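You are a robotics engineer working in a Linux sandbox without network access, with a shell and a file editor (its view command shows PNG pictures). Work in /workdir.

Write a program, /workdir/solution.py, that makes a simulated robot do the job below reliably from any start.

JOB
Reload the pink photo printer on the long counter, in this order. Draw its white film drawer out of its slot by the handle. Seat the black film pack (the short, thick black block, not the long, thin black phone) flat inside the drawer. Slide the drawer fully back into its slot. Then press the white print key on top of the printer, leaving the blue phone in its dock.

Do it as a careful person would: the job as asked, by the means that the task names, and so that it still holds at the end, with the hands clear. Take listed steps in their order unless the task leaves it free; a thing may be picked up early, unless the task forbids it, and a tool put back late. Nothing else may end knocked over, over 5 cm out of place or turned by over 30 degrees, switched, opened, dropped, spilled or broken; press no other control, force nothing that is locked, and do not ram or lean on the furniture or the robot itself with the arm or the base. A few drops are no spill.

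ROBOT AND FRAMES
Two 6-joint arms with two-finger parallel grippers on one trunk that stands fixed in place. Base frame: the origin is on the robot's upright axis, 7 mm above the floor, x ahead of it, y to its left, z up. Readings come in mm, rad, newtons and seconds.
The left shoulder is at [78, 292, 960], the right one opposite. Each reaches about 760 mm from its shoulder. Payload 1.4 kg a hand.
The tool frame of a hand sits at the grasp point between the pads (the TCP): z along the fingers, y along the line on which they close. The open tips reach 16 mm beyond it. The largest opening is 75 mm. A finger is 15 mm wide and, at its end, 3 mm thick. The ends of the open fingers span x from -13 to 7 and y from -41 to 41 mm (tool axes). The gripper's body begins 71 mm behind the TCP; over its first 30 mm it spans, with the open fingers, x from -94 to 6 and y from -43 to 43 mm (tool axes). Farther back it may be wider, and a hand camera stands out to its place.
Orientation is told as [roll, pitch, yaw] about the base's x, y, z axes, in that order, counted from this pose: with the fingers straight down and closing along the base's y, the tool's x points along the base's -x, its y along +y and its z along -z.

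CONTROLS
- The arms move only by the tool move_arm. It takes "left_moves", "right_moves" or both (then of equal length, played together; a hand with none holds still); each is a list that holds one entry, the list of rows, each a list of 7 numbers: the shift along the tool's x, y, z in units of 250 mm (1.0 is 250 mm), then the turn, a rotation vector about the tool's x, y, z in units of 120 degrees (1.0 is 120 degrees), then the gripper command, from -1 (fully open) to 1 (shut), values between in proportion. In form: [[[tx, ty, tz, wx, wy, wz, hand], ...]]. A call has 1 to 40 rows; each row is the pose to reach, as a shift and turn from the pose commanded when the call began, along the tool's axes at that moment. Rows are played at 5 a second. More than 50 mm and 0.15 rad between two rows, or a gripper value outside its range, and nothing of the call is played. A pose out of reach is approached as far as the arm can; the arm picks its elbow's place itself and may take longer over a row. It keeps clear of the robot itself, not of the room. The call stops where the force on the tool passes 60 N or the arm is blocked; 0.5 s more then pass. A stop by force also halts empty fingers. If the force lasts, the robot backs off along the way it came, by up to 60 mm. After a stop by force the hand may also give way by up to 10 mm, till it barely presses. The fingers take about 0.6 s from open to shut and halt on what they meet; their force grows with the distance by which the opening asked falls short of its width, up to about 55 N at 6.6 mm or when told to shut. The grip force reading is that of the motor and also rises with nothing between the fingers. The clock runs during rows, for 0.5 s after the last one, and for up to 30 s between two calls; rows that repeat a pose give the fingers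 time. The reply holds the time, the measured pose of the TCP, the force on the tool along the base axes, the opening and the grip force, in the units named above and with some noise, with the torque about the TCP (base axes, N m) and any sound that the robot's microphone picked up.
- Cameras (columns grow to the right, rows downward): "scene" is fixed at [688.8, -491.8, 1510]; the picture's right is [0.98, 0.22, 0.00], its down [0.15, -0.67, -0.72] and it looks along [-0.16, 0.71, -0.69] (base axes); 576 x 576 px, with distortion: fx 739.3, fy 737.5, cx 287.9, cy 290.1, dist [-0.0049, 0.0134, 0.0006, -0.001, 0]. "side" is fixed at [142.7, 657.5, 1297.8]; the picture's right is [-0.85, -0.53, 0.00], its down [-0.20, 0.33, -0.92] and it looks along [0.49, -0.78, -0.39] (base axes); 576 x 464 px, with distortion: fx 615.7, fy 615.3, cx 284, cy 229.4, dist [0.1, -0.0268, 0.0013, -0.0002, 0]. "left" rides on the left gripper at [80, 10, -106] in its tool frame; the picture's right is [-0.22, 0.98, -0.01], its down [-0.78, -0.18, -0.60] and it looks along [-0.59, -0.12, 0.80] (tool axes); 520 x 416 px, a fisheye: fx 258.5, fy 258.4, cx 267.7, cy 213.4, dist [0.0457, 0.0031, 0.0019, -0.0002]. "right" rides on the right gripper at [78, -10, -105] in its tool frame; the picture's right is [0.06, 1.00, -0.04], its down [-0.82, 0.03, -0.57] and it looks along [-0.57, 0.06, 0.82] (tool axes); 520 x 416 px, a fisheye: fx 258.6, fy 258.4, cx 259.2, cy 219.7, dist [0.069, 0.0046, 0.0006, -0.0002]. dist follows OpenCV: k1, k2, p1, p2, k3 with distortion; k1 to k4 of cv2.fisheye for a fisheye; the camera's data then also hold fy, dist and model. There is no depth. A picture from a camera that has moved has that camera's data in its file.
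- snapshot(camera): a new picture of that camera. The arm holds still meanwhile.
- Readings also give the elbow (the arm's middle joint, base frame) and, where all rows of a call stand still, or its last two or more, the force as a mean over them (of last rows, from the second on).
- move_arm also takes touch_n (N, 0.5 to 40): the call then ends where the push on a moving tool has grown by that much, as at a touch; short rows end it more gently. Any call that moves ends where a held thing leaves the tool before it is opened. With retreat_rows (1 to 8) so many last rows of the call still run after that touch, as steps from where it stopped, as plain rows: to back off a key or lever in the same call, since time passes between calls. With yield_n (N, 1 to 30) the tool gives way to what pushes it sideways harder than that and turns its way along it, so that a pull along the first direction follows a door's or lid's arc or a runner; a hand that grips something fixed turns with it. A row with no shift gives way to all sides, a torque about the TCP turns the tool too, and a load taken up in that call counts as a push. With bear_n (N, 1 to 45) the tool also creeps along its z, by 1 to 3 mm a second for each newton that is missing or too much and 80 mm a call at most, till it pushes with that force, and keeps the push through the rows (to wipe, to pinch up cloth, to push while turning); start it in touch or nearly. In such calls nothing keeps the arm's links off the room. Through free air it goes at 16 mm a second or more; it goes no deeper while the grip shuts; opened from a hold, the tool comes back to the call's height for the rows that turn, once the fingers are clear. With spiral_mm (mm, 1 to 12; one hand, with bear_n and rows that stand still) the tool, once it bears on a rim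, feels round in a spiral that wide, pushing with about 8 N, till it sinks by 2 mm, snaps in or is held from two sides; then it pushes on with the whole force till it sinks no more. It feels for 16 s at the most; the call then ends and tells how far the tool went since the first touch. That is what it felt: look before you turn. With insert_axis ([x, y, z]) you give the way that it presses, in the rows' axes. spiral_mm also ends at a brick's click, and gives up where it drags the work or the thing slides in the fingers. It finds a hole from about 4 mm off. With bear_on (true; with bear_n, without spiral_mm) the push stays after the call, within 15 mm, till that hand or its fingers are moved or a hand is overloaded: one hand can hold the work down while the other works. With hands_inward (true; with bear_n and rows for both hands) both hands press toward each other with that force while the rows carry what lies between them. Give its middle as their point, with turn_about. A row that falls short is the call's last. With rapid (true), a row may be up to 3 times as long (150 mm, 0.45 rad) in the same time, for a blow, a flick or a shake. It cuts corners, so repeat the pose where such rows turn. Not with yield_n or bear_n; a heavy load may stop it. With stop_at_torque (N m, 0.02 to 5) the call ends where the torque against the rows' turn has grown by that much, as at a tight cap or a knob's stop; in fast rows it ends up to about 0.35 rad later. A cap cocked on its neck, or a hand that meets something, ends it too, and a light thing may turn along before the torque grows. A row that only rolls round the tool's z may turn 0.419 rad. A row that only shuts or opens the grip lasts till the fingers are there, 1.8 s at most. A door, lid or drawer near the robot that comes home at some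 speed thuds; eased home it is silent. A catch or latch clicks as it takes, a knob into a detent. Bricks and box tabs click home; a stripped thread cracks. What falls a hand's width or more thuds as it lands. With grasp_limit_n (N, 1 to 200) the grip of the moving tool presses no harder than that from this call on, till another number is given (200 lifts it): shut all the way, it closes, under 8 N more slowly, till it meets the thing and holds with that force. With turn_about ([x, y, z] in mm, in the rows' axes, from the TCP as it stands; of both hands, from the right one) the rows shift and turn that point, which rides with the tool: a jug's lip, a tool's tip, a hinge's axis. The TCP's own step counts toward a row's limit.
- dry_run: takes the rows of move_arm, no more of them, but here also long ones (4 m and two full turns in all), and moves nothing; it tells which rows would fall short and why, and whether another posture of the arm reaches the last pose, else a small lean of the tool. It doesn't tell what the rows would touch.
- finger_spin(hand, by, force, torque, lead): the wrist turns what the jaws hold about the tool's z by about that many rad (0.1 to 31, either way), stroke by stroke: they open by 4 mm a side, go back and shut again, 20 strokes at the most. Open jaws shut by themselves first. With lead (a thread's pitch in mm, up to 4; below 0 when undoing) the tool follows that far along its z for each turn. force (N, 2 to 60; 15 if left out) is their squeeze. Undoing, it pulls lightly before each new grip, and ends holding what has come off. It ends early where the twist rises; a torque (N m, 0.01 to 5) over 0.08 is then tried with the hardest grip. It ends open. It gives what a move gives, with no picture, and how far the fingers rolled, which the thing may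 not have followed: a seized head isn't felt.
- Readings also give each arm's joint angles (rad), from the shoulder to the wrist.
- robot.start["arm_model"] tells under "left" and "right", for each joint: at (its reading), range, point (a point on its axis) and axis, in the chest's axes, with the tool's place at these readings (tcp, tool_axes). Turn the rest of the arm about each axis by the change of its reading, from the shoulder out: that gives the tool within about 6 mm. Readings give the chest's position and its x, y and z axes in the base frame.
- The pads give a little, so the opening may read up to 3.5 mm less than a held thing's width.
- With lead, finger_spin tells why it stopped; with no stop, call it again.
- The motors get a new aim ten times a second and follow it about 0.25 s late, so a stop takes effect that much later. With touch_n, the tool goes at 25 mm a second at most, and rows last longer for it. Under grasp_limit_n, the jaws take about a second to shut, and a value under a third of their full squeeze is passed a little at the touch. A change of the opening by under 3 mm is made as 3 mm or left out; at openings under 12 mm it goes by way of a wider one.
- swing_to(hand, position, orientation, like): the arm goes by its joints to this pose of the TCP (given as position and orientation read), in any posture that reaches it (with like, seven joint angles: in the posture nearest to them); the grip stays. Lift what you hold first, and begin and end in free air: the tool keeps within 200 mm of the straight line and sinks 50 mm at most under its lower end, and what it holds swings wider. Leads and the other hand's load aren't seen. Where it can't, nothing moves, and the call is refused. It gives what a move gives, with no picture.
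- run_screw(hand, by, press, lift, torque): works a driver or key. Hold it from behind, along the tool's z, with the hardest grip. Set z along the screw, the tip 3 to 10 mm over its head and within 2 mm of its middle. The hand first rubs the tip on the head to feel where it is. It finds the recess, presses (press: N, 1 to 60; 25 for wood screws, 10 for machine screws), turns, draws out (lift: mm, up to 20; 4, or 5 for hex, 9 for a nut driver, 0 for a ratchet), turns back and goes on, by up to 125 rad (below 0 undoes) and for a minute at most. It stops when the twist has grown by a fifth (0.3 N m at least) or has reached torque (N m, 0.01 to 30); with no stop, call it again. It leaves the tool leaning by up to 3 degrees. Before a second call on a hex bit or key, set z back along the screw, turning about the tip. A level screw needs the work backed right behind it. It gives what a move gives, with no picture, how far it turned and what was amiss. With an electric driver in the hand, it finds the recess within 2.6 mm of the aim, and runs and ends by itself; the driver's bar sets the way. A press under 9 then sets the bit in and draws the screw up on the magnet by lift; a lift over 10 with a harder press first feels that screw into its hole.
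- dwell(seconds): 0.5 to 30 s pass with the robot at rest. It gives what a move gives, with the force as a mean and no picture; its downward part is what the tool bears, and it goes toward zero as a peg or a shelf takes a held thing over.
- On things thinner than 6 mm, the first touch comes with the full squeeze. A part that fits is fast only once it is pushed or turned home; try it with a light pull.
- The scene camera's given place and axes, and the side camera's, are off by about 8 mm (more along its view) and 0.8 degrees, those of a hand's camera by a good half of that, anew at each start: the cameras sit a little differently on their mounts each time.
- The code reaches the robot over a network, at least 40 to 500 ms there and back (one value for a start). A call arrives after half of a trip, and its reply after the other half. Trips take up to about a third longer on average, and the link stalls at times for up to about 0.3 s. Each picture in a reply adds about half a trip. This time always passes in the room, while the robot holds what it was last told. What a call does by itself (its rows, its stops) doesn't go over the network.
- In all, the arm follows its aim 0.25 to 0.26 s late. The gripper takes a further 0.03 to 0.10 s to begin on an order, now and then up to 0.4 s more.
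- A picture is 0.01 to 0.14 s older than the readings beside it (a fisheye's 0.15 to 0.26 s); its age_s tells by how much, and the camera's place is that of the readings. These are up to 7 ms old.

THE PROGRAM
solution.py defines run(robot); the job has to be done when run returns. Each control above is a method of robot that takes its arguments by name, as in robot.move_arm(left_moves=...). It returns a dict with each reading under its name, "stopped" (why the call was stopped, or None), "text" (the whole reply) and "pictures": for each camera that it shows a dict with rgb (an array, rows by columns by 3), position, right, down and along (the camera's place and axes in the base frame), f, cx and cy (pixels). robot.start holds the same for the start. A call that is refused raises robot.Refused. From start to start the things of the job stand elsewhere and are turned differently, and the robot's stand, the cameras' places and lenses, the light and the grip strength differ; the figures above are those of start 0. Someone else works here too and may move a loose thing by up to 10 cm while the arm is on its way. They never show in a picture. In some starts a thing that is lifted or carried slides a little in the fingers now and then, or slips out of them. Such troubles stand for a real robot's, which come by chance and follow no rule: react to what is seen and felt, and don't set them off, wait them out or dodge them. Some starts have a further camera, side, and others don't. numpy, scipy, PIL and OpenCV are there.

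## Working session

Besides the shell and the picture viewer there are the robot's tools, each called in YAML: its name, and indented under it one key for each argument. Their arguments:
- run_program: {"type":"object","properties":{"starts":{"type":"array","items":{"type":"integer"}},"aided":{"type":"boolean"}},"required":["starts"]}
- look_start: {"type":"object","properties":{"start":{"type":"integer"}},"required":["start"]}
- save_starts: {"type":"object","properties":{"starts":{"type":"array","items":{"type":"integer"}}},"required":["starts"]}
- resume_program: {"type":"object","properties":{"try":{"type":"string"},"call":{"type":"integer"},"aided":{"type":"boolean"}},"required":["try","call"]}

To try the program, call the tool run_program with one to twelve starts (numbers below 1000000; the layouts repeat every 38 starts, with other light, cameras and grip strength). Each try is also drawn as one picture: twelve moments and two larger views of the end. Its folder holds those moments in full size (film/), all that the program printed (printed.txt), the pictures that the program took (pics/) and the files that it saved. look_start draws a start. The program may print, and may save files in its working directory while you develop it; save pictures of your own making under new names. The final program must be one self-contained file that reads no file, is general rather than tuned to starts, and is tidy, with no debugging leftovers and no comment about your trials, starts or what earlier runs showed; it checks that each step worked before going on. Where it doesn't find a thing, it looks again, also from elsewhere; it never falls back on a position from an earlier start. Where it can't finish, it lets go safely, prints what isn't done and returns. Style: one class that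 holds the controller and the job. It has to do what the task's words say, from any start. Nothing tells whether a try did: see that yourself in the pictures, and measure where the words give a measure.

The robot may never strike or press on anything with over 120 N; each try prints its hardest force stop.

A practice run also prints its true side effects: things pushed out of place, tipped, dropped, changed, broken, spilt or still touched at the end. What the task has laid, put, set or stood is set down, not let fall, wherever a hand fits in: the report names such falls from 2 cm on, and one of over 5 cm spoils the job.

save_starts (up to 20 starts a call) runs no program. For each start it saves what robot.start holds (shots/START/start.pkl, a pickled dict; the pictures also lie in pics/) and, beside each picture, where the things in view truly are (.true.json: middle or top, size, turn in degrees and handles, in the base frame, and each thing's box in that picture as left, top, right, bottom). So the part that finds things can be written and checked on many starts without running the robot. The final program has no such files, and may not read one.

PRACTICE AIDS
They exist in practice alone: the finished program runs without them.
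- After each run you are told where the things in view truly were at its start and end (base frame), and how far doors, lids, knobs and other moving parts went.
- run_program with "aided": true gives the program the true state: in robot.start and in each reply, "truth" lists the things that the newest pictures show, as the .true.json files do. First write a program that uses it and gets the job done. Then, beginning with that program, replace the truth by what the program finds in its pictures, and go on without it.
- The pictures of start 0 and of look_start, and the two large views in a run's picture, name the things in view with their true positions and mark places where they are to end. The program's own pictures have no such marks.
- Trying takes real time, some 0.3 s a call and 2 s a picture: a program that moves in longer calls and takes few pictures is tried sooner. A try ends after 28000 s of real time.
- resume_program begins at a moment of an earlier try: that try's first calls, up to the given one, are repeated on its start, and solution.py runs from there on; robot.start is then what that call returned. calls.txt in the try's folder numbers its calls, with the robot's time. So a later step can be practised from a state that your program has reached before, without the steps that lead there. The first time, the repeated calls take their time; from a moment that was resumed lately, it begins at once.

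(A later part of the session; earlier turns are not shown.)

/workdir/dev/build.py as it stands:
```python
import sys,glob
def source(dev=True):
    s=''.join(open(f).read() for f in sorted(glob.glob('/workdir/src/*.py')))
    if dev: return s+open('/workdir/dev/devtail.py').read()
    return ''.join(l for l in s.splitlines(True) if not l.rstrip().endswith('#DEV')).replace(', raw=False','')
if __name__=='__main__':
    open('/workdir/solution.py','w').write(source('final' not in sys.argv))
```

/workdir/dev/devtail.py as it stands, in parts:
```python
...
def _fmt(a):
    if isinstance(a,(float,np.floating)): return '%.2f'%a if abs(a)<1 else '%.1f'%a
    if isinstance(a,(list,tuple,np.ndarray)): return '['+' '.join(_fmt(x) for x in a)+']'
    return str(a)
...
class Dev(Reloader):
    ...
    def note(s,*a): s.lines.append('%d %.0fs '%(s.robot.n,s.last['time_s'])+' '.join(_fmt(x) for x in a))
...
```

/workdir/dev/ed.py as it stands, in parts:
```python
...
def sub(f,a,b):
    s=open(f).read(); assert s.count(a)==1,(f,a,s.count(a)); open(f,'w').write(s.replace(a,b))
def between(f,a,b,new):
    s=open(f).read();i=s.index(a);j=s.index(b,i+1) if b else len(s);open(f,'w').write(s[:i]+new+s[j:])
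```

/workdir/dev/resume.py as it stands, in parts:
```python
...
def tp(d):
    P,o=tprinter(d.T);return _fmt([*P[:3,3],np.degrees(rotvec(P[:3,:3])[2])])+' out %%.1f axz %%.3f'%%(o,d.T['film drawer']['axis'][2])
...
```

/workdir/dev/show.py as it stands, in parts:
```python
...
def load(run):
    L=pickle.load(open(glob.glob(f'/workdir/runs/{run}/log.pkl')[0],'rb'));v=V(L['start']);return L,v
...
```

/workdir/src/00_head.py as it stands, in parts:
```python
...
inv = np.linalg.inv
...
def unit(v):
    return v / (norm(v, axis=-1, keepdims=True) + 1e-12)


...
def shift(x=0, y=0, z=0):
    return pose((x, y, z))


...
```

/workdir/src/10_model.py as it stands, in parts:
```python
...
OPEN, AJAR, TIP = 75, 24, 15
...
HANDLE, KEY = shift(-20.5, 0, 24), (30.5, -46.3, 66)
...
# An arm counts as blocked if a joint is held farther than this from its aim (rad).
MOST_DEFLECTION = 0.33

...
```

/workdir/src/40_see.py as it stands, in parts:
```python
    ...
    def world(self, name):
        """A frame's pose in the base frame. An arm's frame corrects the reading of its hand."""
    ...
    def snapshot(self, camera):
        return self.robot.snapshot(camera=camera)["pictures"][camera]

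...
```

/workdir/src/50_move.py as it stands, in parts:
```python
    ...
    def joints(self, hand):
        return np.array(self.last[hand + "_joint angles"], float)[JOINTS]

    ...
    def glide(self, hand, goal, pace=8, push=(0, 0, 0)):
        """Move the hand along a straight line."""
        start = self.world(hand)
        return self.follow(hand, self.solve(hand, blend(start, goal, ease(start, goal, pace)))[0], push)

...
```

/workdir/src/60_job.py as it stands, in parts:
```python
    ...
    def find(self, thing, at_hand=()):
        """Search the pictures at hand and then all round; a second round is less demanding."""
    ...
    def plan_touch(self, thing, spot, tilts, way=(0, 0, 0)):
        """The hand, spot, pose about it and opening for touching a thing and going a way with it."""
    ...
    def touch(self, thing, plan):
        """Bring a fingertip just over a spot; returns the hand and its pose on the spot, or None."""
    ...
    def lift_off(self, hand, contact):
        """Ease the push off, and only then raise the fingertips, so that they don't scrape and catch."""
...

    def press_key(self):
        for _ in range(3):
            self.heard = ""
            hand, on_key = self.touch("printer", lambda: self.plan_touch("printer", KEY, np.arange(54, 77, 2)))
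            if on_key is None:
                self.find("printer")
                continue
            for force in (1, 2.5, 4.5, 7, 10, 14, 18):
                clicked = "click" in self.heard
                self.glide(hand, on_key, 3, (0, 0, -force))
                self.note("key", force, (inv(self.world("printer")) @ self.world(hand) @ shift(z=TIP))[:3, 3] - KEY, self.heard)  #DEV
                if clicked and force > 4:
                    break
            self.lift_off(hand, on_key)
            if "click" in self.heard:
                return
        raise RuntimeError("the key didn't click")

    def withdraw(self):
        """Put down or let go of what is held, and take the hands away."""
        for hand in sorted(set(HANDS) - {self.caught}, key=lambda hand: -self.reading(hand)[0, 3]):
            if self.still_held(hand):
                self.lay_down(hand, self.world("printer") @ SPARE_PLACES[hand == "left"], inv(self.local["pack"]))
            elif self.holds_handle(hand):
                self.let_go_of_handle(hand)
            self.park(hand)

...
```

```bash
cd /workdir && for f in runs/0[234]*/notes.txt; do r=$(dirname $f); t=$(grep " touch " $f | tail -1 | awk '{print $4,$5,$6}'); k=$(grep "s key " $f | grep click | head -1 | awk '{print $4}'); echo -n "$(basename $r) $t click@$k | "; done; echo; sed -n 236,270p runs/042_start88/notes.txt; python3 - <<'E'
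import pickle
L=pickle.load(open('/workdir/runs/042_start88/log.pkl','rb'))
print(L['fits'][-1]['last']['text'])
import json,glob
for f in glob.glob('/workdir/shots/0/pics/*scene*.true.json'):
    for t in json.load(open(f)):
        print(t)
E
```

```text
020_start13  click@ | 021_start8  click@ | 022_start8  click@ | 023_start8  click@ | 024_start8  click@ | 025_start8  click@ | 026_start13 0.62   click@1 | 026_start14 2.4   click@4.5 | 026_start15 0.43   click@2.5 | 026_start8 1.2   click@7 | 027_start0 0.66   click@2.5 | 027_start16 0.99   click@2.5 | 027_start17 0.45   click@ | 027_start18 0.36   click@7 | 027_start19 0.73   click@1 | 027_start5 0.34   click@4.5 | 028_start17 0.77   click@1 | 028_start39 0.44   click@1 | 028_start40 0.98   click@2.5 | 028_start41 0.42   click@4.5 | 028_start42 1.9   click@2.5 | 028_start43 0.36   click@1 | 028_start44 1.2   click@1 | 028_start55 0.83   click@2.5 | 029_start42  click@ | 030_start42  click@ | 031_start42  click@ | 032_start39 0.21   click@ | 033_start39 0.36   click@ | 034_start39  click@ | 035_start39  click@ | 036_start39 0.92   click@ | 037_start39 0.28   click@ | 038_start39  click@ | 039_start39  click@ | 040_start45 0.45   click@7 | 040_start46 1.3   click@2.5 | 040_start47 0.60   click@4.5 | 040_start48 0.93   click@2.5 | 040_start49 0.80   click@1 | 040_start50 0.38   click@1 | 040_start51 0.66   click@1 | 040_start52 2.3   click@2.5 | 041_start53 0.41   click@1 | 041_start56 0.42   click@1 | 041_start82 1.1   click@1 | 041_start83  click@ | 041_start90 2.9   click@10 | 042_start80 1.7 right 70.0 click@2.5 | 042_start83 0.28 right 62.0 click@7 | 042_start88 0.29 right 62.0 click@14 | 042_start92 0.41 left 68.0 click@2.5 | 042_start95 0.45 right 62.0 click@1 | 
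165 230s     grip right 20 w 20.0 moved [1.7 -1.9 1.5]
166 232s     glide right [687.6 -60.4 847.4] err [-1.5 -1.3 -5.0] 0.57 q 1.3 w 20.0
167 232s   fit right printer OK 0.64 257 P [731.5 -24.3 801.1 -7.3] out 1.1 arm [1.4 4.9 -4.9]
167 232s touch 0.26 right 62.0
167 232s travel left [340.0 410.0 1010.0] [2]
168 241s travel right [725.6 -92.3 920.9] [-17 -1]
170 244s   fit right printer OK 0.83 426 P [731.3 -24.2 801.2 -7.3] out 0.66 arm [4.2 2.9 -4.6]
170 244s touch 0.29 right 62.0
170 244s travel right [725.4 -92.1 920.9] [18]
172 245s   fit right printer OK 0.81 404 P [731.4 -24.2 801.2 -7.2] out 0.52 arm [3.8 3.3 -5.9]
173 247s     glide right [744.5 -80.8 888.2] err [0.22 -1.1 1.1] 0.40 q 1.1 w 0.00
174 247s   fit right printer OK 0.77 374 P [731.3 -24.2 801.2 -7.2] out 0.45 arm [4.4 3.5 -4.5]
174 247s steer [1.7 0] [-1.0 0.85 -2.5]
175 250s     glide right [744.4 -80.8 876.2] err [-1.1 0.25 -0.28] 0.10 q 1.1 w 0.00
176 251s     glide right [744.4 -80.8 874.2] err [-0.46 0.05 1.0] 0.18 q 1.1 w 0.00
176 251s key 1 [-0.47 0.00 1.0] 
177 252s     glide right [744.4 -80.8 874.2] err [0.64 0.65 -0.28] 0.19 q 1.1 w 0.00
177 252s key 2.5 [0.54 0.73 -0.29] 
178 253s     glide right [744.4 -80.8 874.2] err [0.24 0.65 -1.3] 0.33 q 1.1 w 0.00
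178 253s key 4.5 [0.21 0.67 -1.2] 
179 255s     glide right [744.4 -80.8 874.2] err [0.44 -1.0 -3.2] 0.20 q 1.1 w 0.00
179 255s key 7 [0.57 -1.0 -3.2] 
180 256s     glide right [744.4 -80.8 874.2] err [-1.9 -0.35 -6.4] 1.2 q 1.1 w 0.00
180 256s key 10 [-1.9 -0.64 -6.6] 
181 256s !! move_arm None [heard: click]
181 258s     glide right [744.4 -80.8 874.2] err [-2.8 -0.75 -9.8] 1.1 q 1.1 w 0.00
181 258s key 14 [-2.8 -1.1 -10.0] heard: click
182 260s     glide right [744.4 -80.8 874.2] err [-3.0 -0.85 -10.1] 1.4 q 1.1 w 0.00
182 260s key 18 [-3.0 -1.3 -10.4] heard: click
183 263s     glide right [744.4 -80.8 874.2] err [1.1 -0.45 4.2] 0.63 q 1.1 w 0.00
184 265s     glide right [744.4 -80.8 906.2] err [0.04 -0.85 -2.2] 0.28 q 1.0 w 0.00
184 265s travel right [340.0 -410.0 1010.0] [-1]
time_s: 247.3
left_position: [329.1, 394.5, 1026.5]
left_orientation: [-0.044, -0.147, 0.337]
left_ft_force: [3.5, 0.3, 1.1]
left_ft_torque: [-0.03, -0.06, -0.06]
left_gripper_width: 54.8
left_finger_force: 0.0
left_joint angles: [-0.361, 0.098, 0.0, 1.522, 1.375, 1.524, -0.023]
left_elbow: [103.1, 316.1, 1223.0]
right_position: [741.0, -85.2, 895.2]
right_orientation: [-1.119, -0.005, 2.11]
right_ft_force: [-6.4, -2.7, 1.2]
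right_ft_torque: [-0.02, 0.02, 0.04]
right_gripper_width: 0.0
right_finger_force: 40.4
right_joint angles: [0.319, 1.087, 0.0, 1.054, -0.108, 1.372, -1.663]
right_elbow: [300.9, -219.9, 1083.1]
right joints allow a turn about the tool's z of: [3.665, -0.349]
chest position: [0.0, -0.0, 960.1]
chest axes: [[1.0, 0.0, 0.0], [0.0, 1.0, 0.0], [0.0, 0.0, 1.0]]
time_s
things
```

```bash
cd /workdir/dev && python3 - <<'E'
import pickle
L=pickle.load(open('/workdir/runs/042_start88/log.pkl','rb'))
print(L['fits'][-1]['T'].keys())
import json,glob
for f in glob.glob('/workdir/shots/0/pics/*scene*.true.json'):
    for t in json.load(open(f))['things']:
        print(t)
E
cat x1.py
```

```text
dict_keys([])
{'name': 'film drawer', 'centre': [778.0, 96.0, 810.0], 'handles': [[703.0, 91.0, 817.0]], 'moves': 'slides', 'axis': [-1.0, -0.06, 0.0], 'now': 0.0, 'shut_open': [0.0, 110.0], 'box': [389, 342, 413, 416]}
{'name': 'film pack', 'centre': [590.0, 70.0, 802.0], 'size': [64.0, 92.0, 18.0], 'yaw': -13.0, 'tilt': 0, 'foot_top_z': [793.0, 811.0], 'box': [258, 343, 336, 420]}
{'name': 'photo printer print key', 'centre': [757.0, 48.0, 857.0], 'handles': [[757.0, 48.0, 859.0]], 'moves': 'slides', 'axis': [0.0, 0.0, -1.0], 'now': -0.0, 'shut_open': [0.0, 3.0], 'box': [432, 380, 447, 399]}
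def tk(d):
    P,o=tprinter(d.T);t=d.T['film pack'];return 'TRUE out %.0f pack'%o,_fmt(apply(inv(P@shift(-o)),t['centre'])[0]),t.get('yaw')
def test(d):
    h=d.parent['pack'];grip=inv(d.local['pack'])
    G=d.holding_over(d.seat(4)@OFF,grip,HEIGHT)
    d.glide(h,G,6);d.opening[h]=OPEN;d.grip(h,OPEN);d.put('pack','counter',d.lying(9),(10,10,0),(0,0,8))
    ok=d.seated(h);print('seated',ok,*tk(d))
    if not ok:
        d.check_on_pack(h);print(*[_fmt(x) for x in d.state()])
        try: d.seat_pack()
        except RuntimeError as e: print(e)
        d.snapshot('scene');print(*tk(d))
OFF=shift(-10,-62)@turn(z=10);HEIGHT=34
```

```bash
cd /workdir/dev && cat > x2.py <<'E'
def key(d,label):
    d.snapshot('scene');k=d.T['photo printer print key']
    h='right'
    print(label,'key',k['now'],'tip',_fmt((inv(d.world("printer")) @ d.world(h) @ shift(z=TIP))[:3, 3] - KEY),'F',d.last[h+'_ft_force'],'defl',_fmt(d.aim[h]-d.joints(h)),d.last['stopped'],d.heard);d.heard=''
def test(d):
    h='right'
    for tilts in (np.array([62]),np.array([44])):
        hand,on=d.touch('printer',lambda:d.plan_touch('printer',KEY,tilts))
        print(hand,tilts,d.joints(h)[2])
        for f in (1,4.5,7,10,14,18,22):
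            d.glide(h,on,3,(0,0,-f));key(d,f)
        d.lift_off(h,on);key(d,'off');print(tp(d))
E
python3 resume.py 042_start88 174 x2.py
```

```text
(no output)
```

resume_program:
  try: "042_start88"
  call: 174
  aided: true

```text
start 88: the program ran to its end; ended at 308 s after 55 calls; force stops 0; side effects: photo printer print is still touched; picture: runs/043_start88/film.png
truly, at the start (base frame, mm): film drawer middle [783.0, -37.0, 813.0], slid to 0.0 (shut 0.0, open 110.0); film pack middle [550.0, 22.0, 805.0], turned 158.0 degrees; photo printer print key middle [754.0, -80.0, 860.0], slid to -0.0 (shut 0.0, open 3.0)
truly, at the end (base frame, mm): film drawer middle [784.0, -38.0, 813.0], slid to 0.5 (shut 0.0, open 110.0); film pack middle [786.0, -38.0, 818.0], turned 82.0 degrees; photo printer print key middle [755.0, -80.0, 860.0], slid to -0.0 (shut 0.0, open 3.0); photo printer middle [826.0, -81.0, 829.0], turned -97.0 degrees; mobile phone middle [843.0, -22.0, 863.0], turned 83.0 degrees; photo printer cord middle [1013.0, -92.0, 821.0]; second counter top drawer middle [689.0, -268.0, 605.0], slid to 0.0 (shut 0.0, open 448.0); photo printer plug middle [1097.0, -130.0, 881.0], turned -96.0 degrees; charging pad middle [907.0, 243.0, 803.0], turned -97.0 degrees; trip form middle [641.0, 401.0, 796.0], its own corners [[722.0, 500.0, 796.0], [574.0, 510.0, 796.0], [560.0, 301.0, 796.0], [707.0, 291.0, 797.0]], 100% lying open; charging pad cord middle [1051.0, 172.0, 806.0]; charging pad plug middle [1123.0, 119.0, 881.0], turned -96.0 degrees; mobile phone middle [537.0, -445.0, 801.0], turned 99.0 degrees; printer bed middle [765.0, -522.0, 856.0], slid to 0.0 (shut -50.0, open 65.0); printer gantry middle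 [855.0, -505.0, 981.0], slid to 0.1 (shut 0.0, open 66.0)
truly, parts that move: film drawer slides from 0 (shut) to 110 (open) mm: 0 at the start, 0 to 110 on the way, 0.5 at the end; photo printer print key slides from 0 (shut) to 3 (open) mm: -0 at the start, -0 to 3 on the way, -0 at the end; second counter top drawer slides from 0 (shut) to 448 (open) mm: 0 at the start, 0 to 0 on the way, 0 at the end; laminator switch slides from 0 (shut) to 12 (open) mm: 0 at the start, 0 to 0 on the way, 0 at the end; printer gantry slides from 0 (shut) to 66 (open) mm: 0.1 at the start, 0.1 to 0.1 on the way, 0.1 at the end; printer bed slides from -50 (shut) to 65 (open) mm: 0 at the start, 0 to 0 on the way, 0 at the end; print head slides from -65 (shut) to 80 (open) mm: 0 at the start, 0 to 0 on the way, 0 at the end
right [62] 1.07
1 key -0.0 tip [-0.36 -0.32 1.1] F [-7.1, -2.4, 3.1] defl [0.00 0.03 -0.00 0.02 0.00 0.01] None 
4.5 key 0.0 tip [0.13 -0.27 -1.7] F [-6.7, -2.7, 6.2] defl [0.00 0.05 0.02 0.10 -0.00 0.02] None 
7 key 0.3 tip [-0.68 0.22 -2.9] F [1.8, 0.3, 6.7] defl [0.00 0.06 0.04 0.15 -0.01 0.02] None 
10 key 1.0 tip [-1.3 -1.2 -6.7] F [4.8, 1.8, 7.9] defl [-0.00 0.07 0.05 0.21 -0.01 0.03] None 
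14 key 1.5 tip [-2.3 -1.3 -9.5] F [4.4, 2.0, 10.5] defl [-0.00 0.10 0.07 0.29 -0.01 0.05] None 
18 key 1.8 tip [-2.5 -1.6 -10.4] F [3.8, 1.5, 12.2] defl [-0.00 0.11 0.07 0.31 -0.01 0.05] None heard: click
22 key 1.6 tip [-2.6 -1.5 -10.1] F [0.4, 0.5, 11.2] defl [-0.00 0.11 0.07 0.30 -0.01 0.05] None 
off key -0.0 tip [0.12 0.16 30.3] F [10.8, 3.0, -2.5] defl [0.00 -0.02 -0.00 0.00 0.00 0.01] None 
[729.4 -31.5 796.0 -6.9] out 0.5 axz 0.000
right [44] 0.398
1 key -0.0 tip [-1.7 -0.10 -0.40] F [2.9, 1.6, 3.1] defl [-0.00 0.03 0.00 0.08 -0.01 0.01] None 
4.5 key 0.6 tip [-4.9 -0.43 -3.9] F [-3.1, -0.3, 6.9] defl [-0.00 0.05 0.05 0.12 -0.00 0.02] None 
7 key 1.1 tip [-3.7 -1.3 -6.7] F [2.1, 1.3, 8.5] defl [-0.00 0.08 0.03 0.19 -0.00 0.03] None 
10 key 1.5 tip [-5.1 -1.5 -8.7] F [-3.3, -1.8, 10.5] defl [-0.00 0.11 0.02 0.24 -0.01 0.03] None 
14 key 2.4 tip [-7.4 -2.8 -12.1] F [-1.2, 0.7, 14.3] defl [-0.00 0.13 0.06 0.29 -0.01 0.04] None heard: click
18 key 3.0 tip [-9.9 -3.4 -17.4] F [-0.8, -0.1, 17.2] defl [-0.00 0.15 0.10 0.34 -0.01 0.05] None 
22 key 3.0 tip [-10.3 -4.2 -17.9] F [1.1, 2.0, 17.2] defl [-0.00 0.16 0.09 0.35 -0.01 0.06] None 
Traceback (most recent call last):
  File "solution.py", line 1388, in run
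    try: test(d)
         ~~~~^^^
  File "solution.py", line 1403, in test
    d.lift_off(h,on);key(d,'off');print(tp(d))
    ~~~~~~~~~~^^^^^^
  File "solution.py", line 1077, in lift_off
    raise RuntimeError(f"the {hand} hand is caught")
RuntimeError: the right hand is caught
```

```bash
cd /workdir && tail -16 runs/043_start88/notes.txt | cut -c1-330
```

```text
36 285s     trim 3 err [0.18 0.31 -0.70] 6.2
37 285s   fit right printer OK 0.80 446 P [732.0 -24.0 801.2 -7.0] out 0.17 arm [-1.1 0.52 -6.3]
37 285s steer [1.5 0] [0.48 -1.3 1.5]
38 287s     glide right [747.7 -79.0 879.9] err [-6.2 -1.7 -2.8] 3.5 q 0.40 w 0.00
39 288s     glide right [747.7 -79.0 877.9] err [-2.5 -0.19 -1.2] 4.5 q 0.35 w 0.00
41 290s     glide right [747.7 -79.0 877.9] err [-5.4 -0.19 -4.5] 3.5 q 0.34 w 0.00
43 292s     glide right [747.7 -79.0 877.9] err [-4.4 -1.1 -7.3] 3.6 q 0.38 w 0.00
45 293s     glide right [747.7 -79.0 877.9] err [-5.8 -1.1 -9.2] 3.1 q 0.39 w 0.00
47 293s !! move_arm None [heard: click]
47 295s     glide right [747.7 -79.0 877.9] err [-8.0 -2.1 -12.5] 2.2 q 0.37 w 0.00
49 298s     glide right [747.7 -79.0 877.9] err [-10.4 -2.3 -17.6] 1.3 q 0.35 w 0.00
51 300s     glide right [747.7 -79.0 877.9] err [-10.9 -3.1 -18.1] 1.1 q 0.38 w 0.00
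53 304s     glide right [747.7 -79.0 877.9] err [-6.2 -2.7 0.87] 3.2 q 0.36 w 0.00
54 306s     glide right [747.7 -79.0 909.9] err [-14.3 -5.2 -25.5] 1.4 q 0.42 w 0.00
55 306s !! move_arm None [heard: click]
55 308s     glide right [747.7 -79.0 877.9] err [-2.1 -0.19 -0.93] 4.8 q 0.41 w 0.00
```

```bash
cd /workdir/dev && cat > x2.py <<'E'
def key(d,label):
    d.snapshot('scene');k=d.T['photo printer print key']
    h='right'
    print(label,'key',k['now'],'tip',_fmt((inv(d.world("printer")) @ d.world(h) @ shift(z=TIP))[:3, 3] - KEY),'F',d.last[h+'_ft_force'],'defl',_fmt(d.aim[h]-d.joints(h)),d.last['stopped'],d.heard);d.heard=''
def test(d):
    h='right'
    for tilts,mu in ((np.array([62]),0.35),(np.array([54]),0.35),(np.array([54]),0.5)):
        hand,on=d.touch('printer',lambda:d.plan_touch('printer',KEY,tilts))
        print(hand,tilts,mu,d.joints(h)[2])
        way=unit(on[:3,2]*[1,1,0])*mu+[0,0,-1]
        for f in (1,7,10,14,18,22):
            d.glide(h,on,3,way*f);key(d,f)
        d.lift_off(h,on);key(d,'off');print(tp(d))
E
python3 resume.py 042_start88 174 x2.py
```

```text
(no output)
```

resume_program:
  try: "042_start88"
  call: 174
  aided: true

```text
start 88: the program ran to its end; ended at 322 s after 72 calls; force stops 0; side effects: none; picture: runs/044_start88/film.png
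truly, at the start (base frame, mm): film drawer middle [783.0, -37.0, 813.0], slid to 0.0 (shut 0.0, open 110.0); film pack middle [550.0, 22.0, 805.0], turned 158.0 degrees; photo printer print key middle [754.0, -80.0, 860.0], slid to -0.0 (shut 0.0, open 3.0)
truly, at the end (base frame, mm): film drawer middle [783.0, -38.0, 813.0], slid to 0.5 (shut 0.0, open 110.0); film pack middle [786.0, -38.0, 818.0], turned 82.0 degrees; film drawer top [787.0, -38.0, 809.0], turned -97.0 degrees; photo printer print key middle [755.0, -80.0, 860.0], slid to -0.0 (shut 0.0, open 3.0); mobile phone middle [843.0, -22.0, 863.0], turned 83.0 degrees; photo printer middle [826.0, -81.0, 829.0], turned -97.0 degrees; photo printer cord middle [1013.0, -92.0, 821.0]; photo printer plug middle [1097.0, -130.0, 881.0], turned -96.0 degrees; second counter top drawer middle [689.0, -268.0, 605.0], slid to 0.0 (shut 0.0, open 448.0); charging pad middle [907.0, 243.0, 803.0], turned -97.0 degrees; trip form middle [641.0, 401.0, 796.0], its own corners [[722.0, 500.0, 796.0], [574.0, 510.0, 796.0], [560.0, 301.0, 796.0], [707.0, 291.0, 797.0]], 100% lying open; charging pad cord middle [1051.0, 172.0, 806.0]; charging pad plug middle [1123.0, 119.0, 881.0], turned -96.0 degrees; mobile phone middle [537.0, -445.0, 801.0], turned 99.0 degrees; printer bed middle [765.0, -522.0, 856.0], slid to 0.0 (shut -50.0, open 65.0); printer gantry middle [855.0, -505.0, 981.0], slid to 0.1 (shut 0.0, open 66.0)
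truly, parts that move: film drawer slides from 0 (shut) to 110 (open) mm: 0 at the start, 0 to 0.5 on the way, 0.5 at the end; photo printer print key slides from 0 (shut) to 3 (open) mm: -0 at the start, -0 to 2.7 on the way, -0 at the end; second counter top drawer slides from 0 (shut) to 448 (open) mm: 0 at the start, 0 to 0 on the way, 0 at the end; printer bed slides from -50 (shut) to 65 (open) mm: 0 at the start, 0 to 0 on the way, 0 at the end; printer gantry slides from 0 (shut) to 66 (open) mm: 0.1 at the start, 0.1 to 0.1 on the way, 0.1 at the end; print head slides from -65 (shut) to 80 (open) mm: 0 at the start, 0 to 0 on the way, 0 at the end
right [62] 0.35 1.072
1 key -0.0 tip [0.60 -0.16 0.97] F [-8.6, -3.9, 2.7] defl [0.00 0.02 0.00 0.02 -0.00 -0.00] None 
7 key 0.4 tip [-0.37 0.89 -3.0] F [1.6, -0.9, 6.8] defl [0.01 0.06 0.04 0.14 -0.01 0.02] None 
10 key 0.7 tip [-1.5 0.83 -5.2] F [3.8, -0.7, 7.7] defl [0.01 0.07 0.05 0.19 -0.02 0.03] None 
14 key 1.2 tip [-2.4 0.42 -8.3] F [0.0, -0.9, 9.2] defl [0.01 0.09 0.06 0.26 -0.02 0.04] None 
18 key 2.0 tip [-3.6 0.68 -11.8] F [-2.5, -1.8, 13.8] defl [0.01 0.12 0.07 0.32 -0.03 0.05] None heard: click
22 key 2.0 tip [-3.4 0.48 -11.4] F [-1.2, -2.2, 13.1] defl [0.01 0.12 0.07 0.32 -0.03 0.05] None 
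off key -0.0 tip [0.41 -0.48 30.3] F [0.8, -0.1, -1.9] defl [0.00 -0.02 -0.01 0.01 0.00 0.01] None 
[729.9 -31.0 796.0 -6.9] out 0.5 axz 0.000
right [54] 0.35 0.805
1 key -0.0 tip [1.2 0.70 1.2] F [-1.3, -1.3, 2.6] defl [0.00 0.03 0.00 0.03 -0.01 0.01] None 
7 key 0.4 tip [-0.16 2.1 -2.8] F [-3.2, -2.1, 6.7] defl [0.00 0.07 0.03 0.12 -0.02 0.02] None 
10 key 1.1 tip [-0.78 1.3 -4.7] F [7.7, 0.8, 8.3] defl [0.01 0.07 0.05 0.18 -0.01 0.03] None 
14 key 1.3 tip [-2.5 1.7 -8.0] F [-3.3, -1.7, 10.0] defl [0.01 0.09 0.06 0.23 -0.02 0.04] None 
18 key 2.3 tip [-2.9 2.0 -10.8] F [4.6, 1.9, 12.9] defl [0.01 0.12 0.08 0.28 -0.03 0.05] None heard: click
22 key 2.7 tip [-3.8 1.8 -13.9] F [-1.5, -1.4, 15.5] defl [0.01 0.15 0.09 0.33 -0.04 0.05] None 
off key -0.0 tip [0.01 -0.59 28.7] F [0.1, 0.4, -2.7] defl [0.00 -0.01 -0.02 0.02 0.00 0.00] None 
[729.9 -31.0 796.0 -6.9] out 0.5 axz 0.000
right [54] 0.5 0.817
1 key -0.0 tip [0.11 0.68 1.3] F [-7.9, -3.0, 2.7] defl [-0.00 0.02 0.00 0.00 -0.00 0.01] None 
7 key 0.5 tip [0.22 3.2 -2.9] F [-7.7, -1.5, 7.2] defl [0.00 0.06 0.05 0.09 -0.02 0.02] None 
10 key 0.8 tip [-1.0 3.9 -4.8] F [-2.6, -0.2, 7.2] defl [0.00 0.07 0.04 0.17 -0.02 0.02] None 
14 key 0.9 tip [-2.3 4.2 -6.9] F [-3.4, -1.1, 8.7] defl [0.01 0.09 0.05 0.20 -0.03 0.03] None 
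18 key 2.3 tip [-3.1 4.8 -10.7] F [2.1, -0.8, 13.7] defl [0.01 0.12 0.07 0.27 -0.04 0.05] None heard: click
22 key 2.7 tip [-4.0 5.3 -13.3] F [-3.9, -3.1, 16.4] defl [0.01 0.15 0.09 0.31 -0.05 0.06] None 
off key -0.0 tip [-0.43 0.10 29.2] F [-0.2, 0.5, -2.7] defl [0.00 -0.01 -0.02 0.02 0.00 0.00] None 
[729.9 -30.8 796.0 -7.5] out 0.5 axz 0.000
```

```bash
cd /workdir/dev && grep -h "blocked" ../runs/*/notes.txt | cut -c1-300 | head -5; cat > x2.py <<'E'
def key(d,label):
    st=d.last['stopped'];d.snapshot('scene');k=d.T['photo printer print key']
    h='right'
    print(label,'key',k['now'],'tip',_fmt((inv(d.world("printer")) @ d.world(h) @ shift(z=TIP))[:3, 3] - KEY),'F',d.last[h+'_ft_force'],'defl',_fmt(d.aim[h]-d.joints(h)),st,d.heard);d.heard=''
    return st
def test(d):
    global MOST_DEFLECTION
    MOST_DEFLECTION=0.7
    h='right'
    for tilts,mu,fs in ((np.array([62]),0.2,(1,7,14,16,18,20,22,25,28)),(np.array([62]),0.2,(1,7,14,28))):
        hand,on=d.touch('printer',lambda:d.plan_touch('printer',KEY,tilts))
        print(hand,tilts,mu,d.joints(h)[2])
        way=unit(on[:3,2]*[1,1,0])*mu+[0,0,-1]
        for f in fs:
            d.glide(h,on,3,way*f)
            if key(d,f): break
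        d.lift_off(h,on);key(d,'off');print(tp(d))
E
python3 resume.py 042_start88 174 x2.py
```

```text
13 204s !! move_arm stopped in row 7 (right hand): the arm was blocked (hand on something outside); the commanded pose is now the measured one [stops so far: 1 stopped in row 7 (right hand): the arm was blocked (hand on something outside); the commanded pose is now the measured one]
16 208s !! move_arm stopped in row 10 (right hand): the arm was blocked (hand on something outside); the commanded pose is now the measured one [stops so far: 2 stopped in row 10 (right hand): the arm was blocked (hand on something outside); the commanded pose is now the measured one]
```

resume_program:
  try: "042_start88"
  call: 174
  aided: true

```text
start 88: the program ran to its end; ended at 315 s after 58 calls; force stops 0; side effects: none; picture: runs/045_start88/film.png
truly, at the start (base frame, mm): film drawer middle [783.0, -37.0, 813.0], slid to 0.0 (shut 0.0, open 110.0); film pack middle [550.0, 22.0, 805.0], turned 158.0 degrees; photo printer print key middle [754.0, -80.0, 860.0], slid to -0.0 (shut 0.0, open 3.0)
truly, at the end (base frame, mm): film drawer middle [814.0, -26.0, 813.0], slid to 0.5 (shut 0.0, open 110.0); film pack middle [811.0, -28.0, 818.0], turned 91.0 degrees; photo printer print key middle [792.0, -72.0, 860.0], slid to -0.0 (shut 0.0, open 3.0); mobile phone middle [872.0, -3.0, 863.0], turned 91.0 degrees; photo printer middle [862.0, -62.0, 829.0], turned -89.0 degrees; photo printer cord middle [1033.0, -71.0, 818.0]; photo printer plug middle [1097.0, -130.0, 881.0], turned -96.0 degrees; second counter top drawer middle [689.0, -268.0, 605.0], slid to 0.0 (shut 0.0, open 448.0); charging pad middle [907.0, 243.0,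 803.0], turned -97.0 degrees; trip form middle [641.0, 401.0, 796.0], its own corners [[722.0, 500.0, 796.0], [574.0, 510.0, 796.0], [560.0, 301.0, 796.0], [707.0, 291.0, 797.0]], 100% lying open; charging pad cord middle [1051.0, 172.0, 806.0]; charging pad plug middle [1123.0, 119.0, 881.0], turned -96.0 degrees; mobile phone middle [537.0, -445.0, 801.0], turned 99.0 degrees; printer gantry middle [855.0, -505.0, 981.0], slid to 0.1 (shut 0.0, open 66.0); printer bed middle [765.0, -522.0, 856.0], slid to 0.0 (shut -50.0, open 65.0)
truly, parts that move: film drawer slides from 0 (shut) to 110 (open) mm: 0 at the start, 0 to 0.5 on the way, 0.5 at the end; photo printer print key slides from 0 (shut) to 3 (open) mm: -0 at the start, -0 to 2.6 on the way, -0 at the end; second counter top drawer slides from 0 (shut) to 448 (open) mm: 0 at the start, 0 to 0 on the way, 0 at the end; printer bed slides from -50 (shut) to 65 (open) mm: 0 at the start, 0 to 0 on the way, 0 at the end; printer gantry slides from 0 (shut) to 66 (open) mm: 0.1 at the start, 0.1 to 0.1 on the way, 0.1 at the end; print head slides from -65 (shut) to 80 (open) mm: 0 at the start, 0 to 0 on the way, 0 at the end
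right [62] 0.2 1.072
1 key -0.0 tip [0.20 -1.2 1.2] F [-5.9, -2.4, 2.4] defl [0.01 0.03 -0.01 0.02 -0.00 0.01] None 
7 key 0.6 tip [0.23 0.05 -3.6] F [-6.8, -3.8, 7.6] defl [0.01 0.07 0.04 0.13 -0.02 0.02] None 
14 key 1.6 tip [-1.8 0.23 -9.5] F [0.7, -0.4, 11.0] defl [0.01 0.10 0.07 0.29 -0.02 0.04] None 
16 key 1.7 tip [-2.6 -0.10 -10.5] F [1.5, -0.8, 12.8] defl [0.01 0.11 0.07 0.32 -0.03 0.05] None heard: click
18 key 2.4 tip [-2.9 -0.24 -12.7] F [3.0, 1.0, 13.0] defl [0.01 0.13 0.08 0.35 -0.03 0.05] None 
20 key 2.6 tip [-4.3 -0.93 -16.4] F [1.4, 0.4, 15.9] defl [0.01 0.14 0.09 0.38 -0.02 0.06] None 
22 key -0.0 tip [3.5 -0.00 2.0] F [-4.0, -1.9, 2.5] defl [0.00 0.00 0.00 0.00 -0.00 0.00] None 
25 key -0.0 tip [5.1 0.41 2.1] F [-5.2, -2.0, 1.0] defl [0.00 0.00 0.00 0.00 -0.00 0.00] None heard: click
28 key -0.0 tip [6.0 1.3 -1.6] F [-6.9, -1.3, 0.7] defl [0.00 0.00 -0.00 0.01 -0.00 0.00] None heard: click
off key -0.0 tip [-0.21 -0.19 29.5] F [0.5, -0.4, -2.7] defl [0.00 -0.02 -0.01 0.01 -0.00 0.00] None 
[746.3 -23.3 796.0 -4.0] out 0.5 axz 0.000
right [62] 0.2 0.838
1 key -0.0 tip [0.77 -0.20 1.2] F [-11.9, -4.3, 1.8] defl [0.00 0.02 0.00 0.02 0.00 0.01] None 
7 key 0.7 tip [-0.89 1.8 -3.6] F [1.3, -0.2, 7.4] defl [0.00 0.07 0.04 0.14 -0.00 0.02] None 
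14 key 1.8 tip [-3.1 0.58 -10.1] F [-1.5, -0.8, 11.1] defl [0.00 0.11 0.07 0.28 -0.01 0.05] None heard: click
28 key -0.0 tip [3.4 4.8 -1.1] F [-4.1, -2.1, 1.0] defl [0.00 0.00 -0.00 0.01 0.00 0.00] None 
off key -0.0 tip [0.19 0.63 30.2] F [1.3, 1.1, -2.1] defl [0.00 -0.01 -0.02 0.02 0.00 0.01] None 
[760.3 -26.8 796.0 1.1] out 0.5 axz 0.000
```

```bash
cd /workdir && grep -n '!!' runs/045_start88/notes.txt | cut -c1-400; python3 - <<'E'
import pickle
L=pickle.load(open('/workdir/runs/042_start88/log.pkl','rb'))
print(L['start']['arm_model']['right']['range'])
E
grep -l "blocked" runs/*/notes.txt
```

```text
14:16 262s !! move_arm None [heard: click]
18:22 268s !! move_arm stopped in row 7 (right hand): the arm was blocked; the commanded pose is now the measured one []
20:26 272s !! move_arm stopped in row 20 (right hand): the arm was blocked; the commanded pose is now the measured one [heard: click]
22:30 280s !! move_arm stopped in row 23 (right hand): the arm was blocked; the commanded pose is now the measured one [heard: click]
40:50 303s !! move_arm None [heard: click]
42:52 305s !! move_arm stopped in row 12 (right hand): the arm was blocked; the commanded pose is now the measured one []
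[[-2.58309, 3.01942], [-1.53589, 2.05949], [0.0, 0.0], [0.03491, 3.05433], [-1.53589, 1.53589], [0.03491, 3.10669], [-2.05949, 2.05949]]
runs/012_start4/notes.txt
runs/045_start88/notes.txt
```

```bash
cd /workdir/dev && python3 - <<'E'
from ed import *
between(J,'    def press_key(self):','    def withdraw(self):','''    def press_key(self):
        # A steep hand can press harder than a flat one, but it needs the arm's full reach.
        for steepest in (54, 30, 30):
            self.heard, tilts = "", np.arange(steepest, 77, 2)
            hand, on_key = self.touch("printer", lambda: self.plan_touch("printer", KEY, tilts))
            if on_key is None:
                self.find("printer")
                continue
            way, since_click = np.r_[on_key[:2, 2] / 4, -1], 0
            for force in (1, 2.5, 4.5, 7, 10, 14, 18, 22):
                self.glide(hand, on_key, 3, force * way)
                self.note("key", force, (inv(self.world("printer")) @ self.world(hand) @ shift(z=TIP))[:3, 3] - KEY, self.heard)  #DEV
                since_click += "click" in self.heard
                if since_click == 3:
                    break
            self.lift_off(hand, on_key)
            if since_click:
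                return
        raise RuntimeError("the key didn't click")

''')
sub(C,'MOST_DEFLECTION = 0.33','MOST_DEFLECTION = 0.34')
E
cat ed.py; grep -n "def press_key" -A26 ../src/60_job.py; python3 build.py
```

```text
S='/workdir/src/40_see.py';M='/workdir/src/50_move.py';J='/workdir/src/60_job.py';C='/workdir/src/10_model.py';H='/workdir/src/00_head.py';D='/workdir/dev/devtail.py'
def sub(f,a,b):
    s=open(f).read(); assert s.count(a)==1,(f,a,s.count(a)); open(f,'w').write(s.replace(a,b))
def between(f,a,b,new):
    s=open(f).read();i=s.index(a);j=s.index(b,i+1) if b else len(s);open(f,'w').write(s[:i]+new+s[j:])
442:    def press_key(self):
443-        # A steep hand can press harder than a flat one, but it needs the arm's full reach.
444-        for steepest in (54, 30, 30):
445-            self.heard, tilts = "", np.arange(steepest, 77, 2)
446-            hand, on_key = self.touch("printer", lambda: self.plan_touch("printer", KEY, tilts))
447-            if on_key is None:
448-                self.find("printer")
449-                continue
450-            way, since_click = np.r_[on_key[:2, 2] / 4, -1], 0
451-            for force in (1, 2.5, 4.5, 7, 10, 14, 18, 22):
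452-                self.glide(hand, on_key, 3, force * way)
453-                self.note("key", force, (inv(self.world("printer")) @ self.world(hand) @ shift(z=TIP))[:3, 3] - KEY, self.heard)  #DEV
454-                since_click += "click" in self.heard
455-                if since_click == 3:
456-                    break
457-            self.lift_off(hand, on_key)
458-            if since_click:
459-                return
460-        raise RuntimeError("the key didn't click")
461-
462-    def withdraw(self):
463-        """Put down or let go of what is held, and take the hands away."""
464-        for hand in sorted(set(HANDS) - {self.caught}, key=lambda hand: -self.reading(hand)[0, 3]):
465-            if self.still_held(hand):
466-                self.lay_down(hand, self.world("printer") @ SPARE_PLACES[hand == "left"], inv(self.local["pack"]))
467-            elif self.holds_handle(hand):
468-                self.let_go_of_handle(hand)
```

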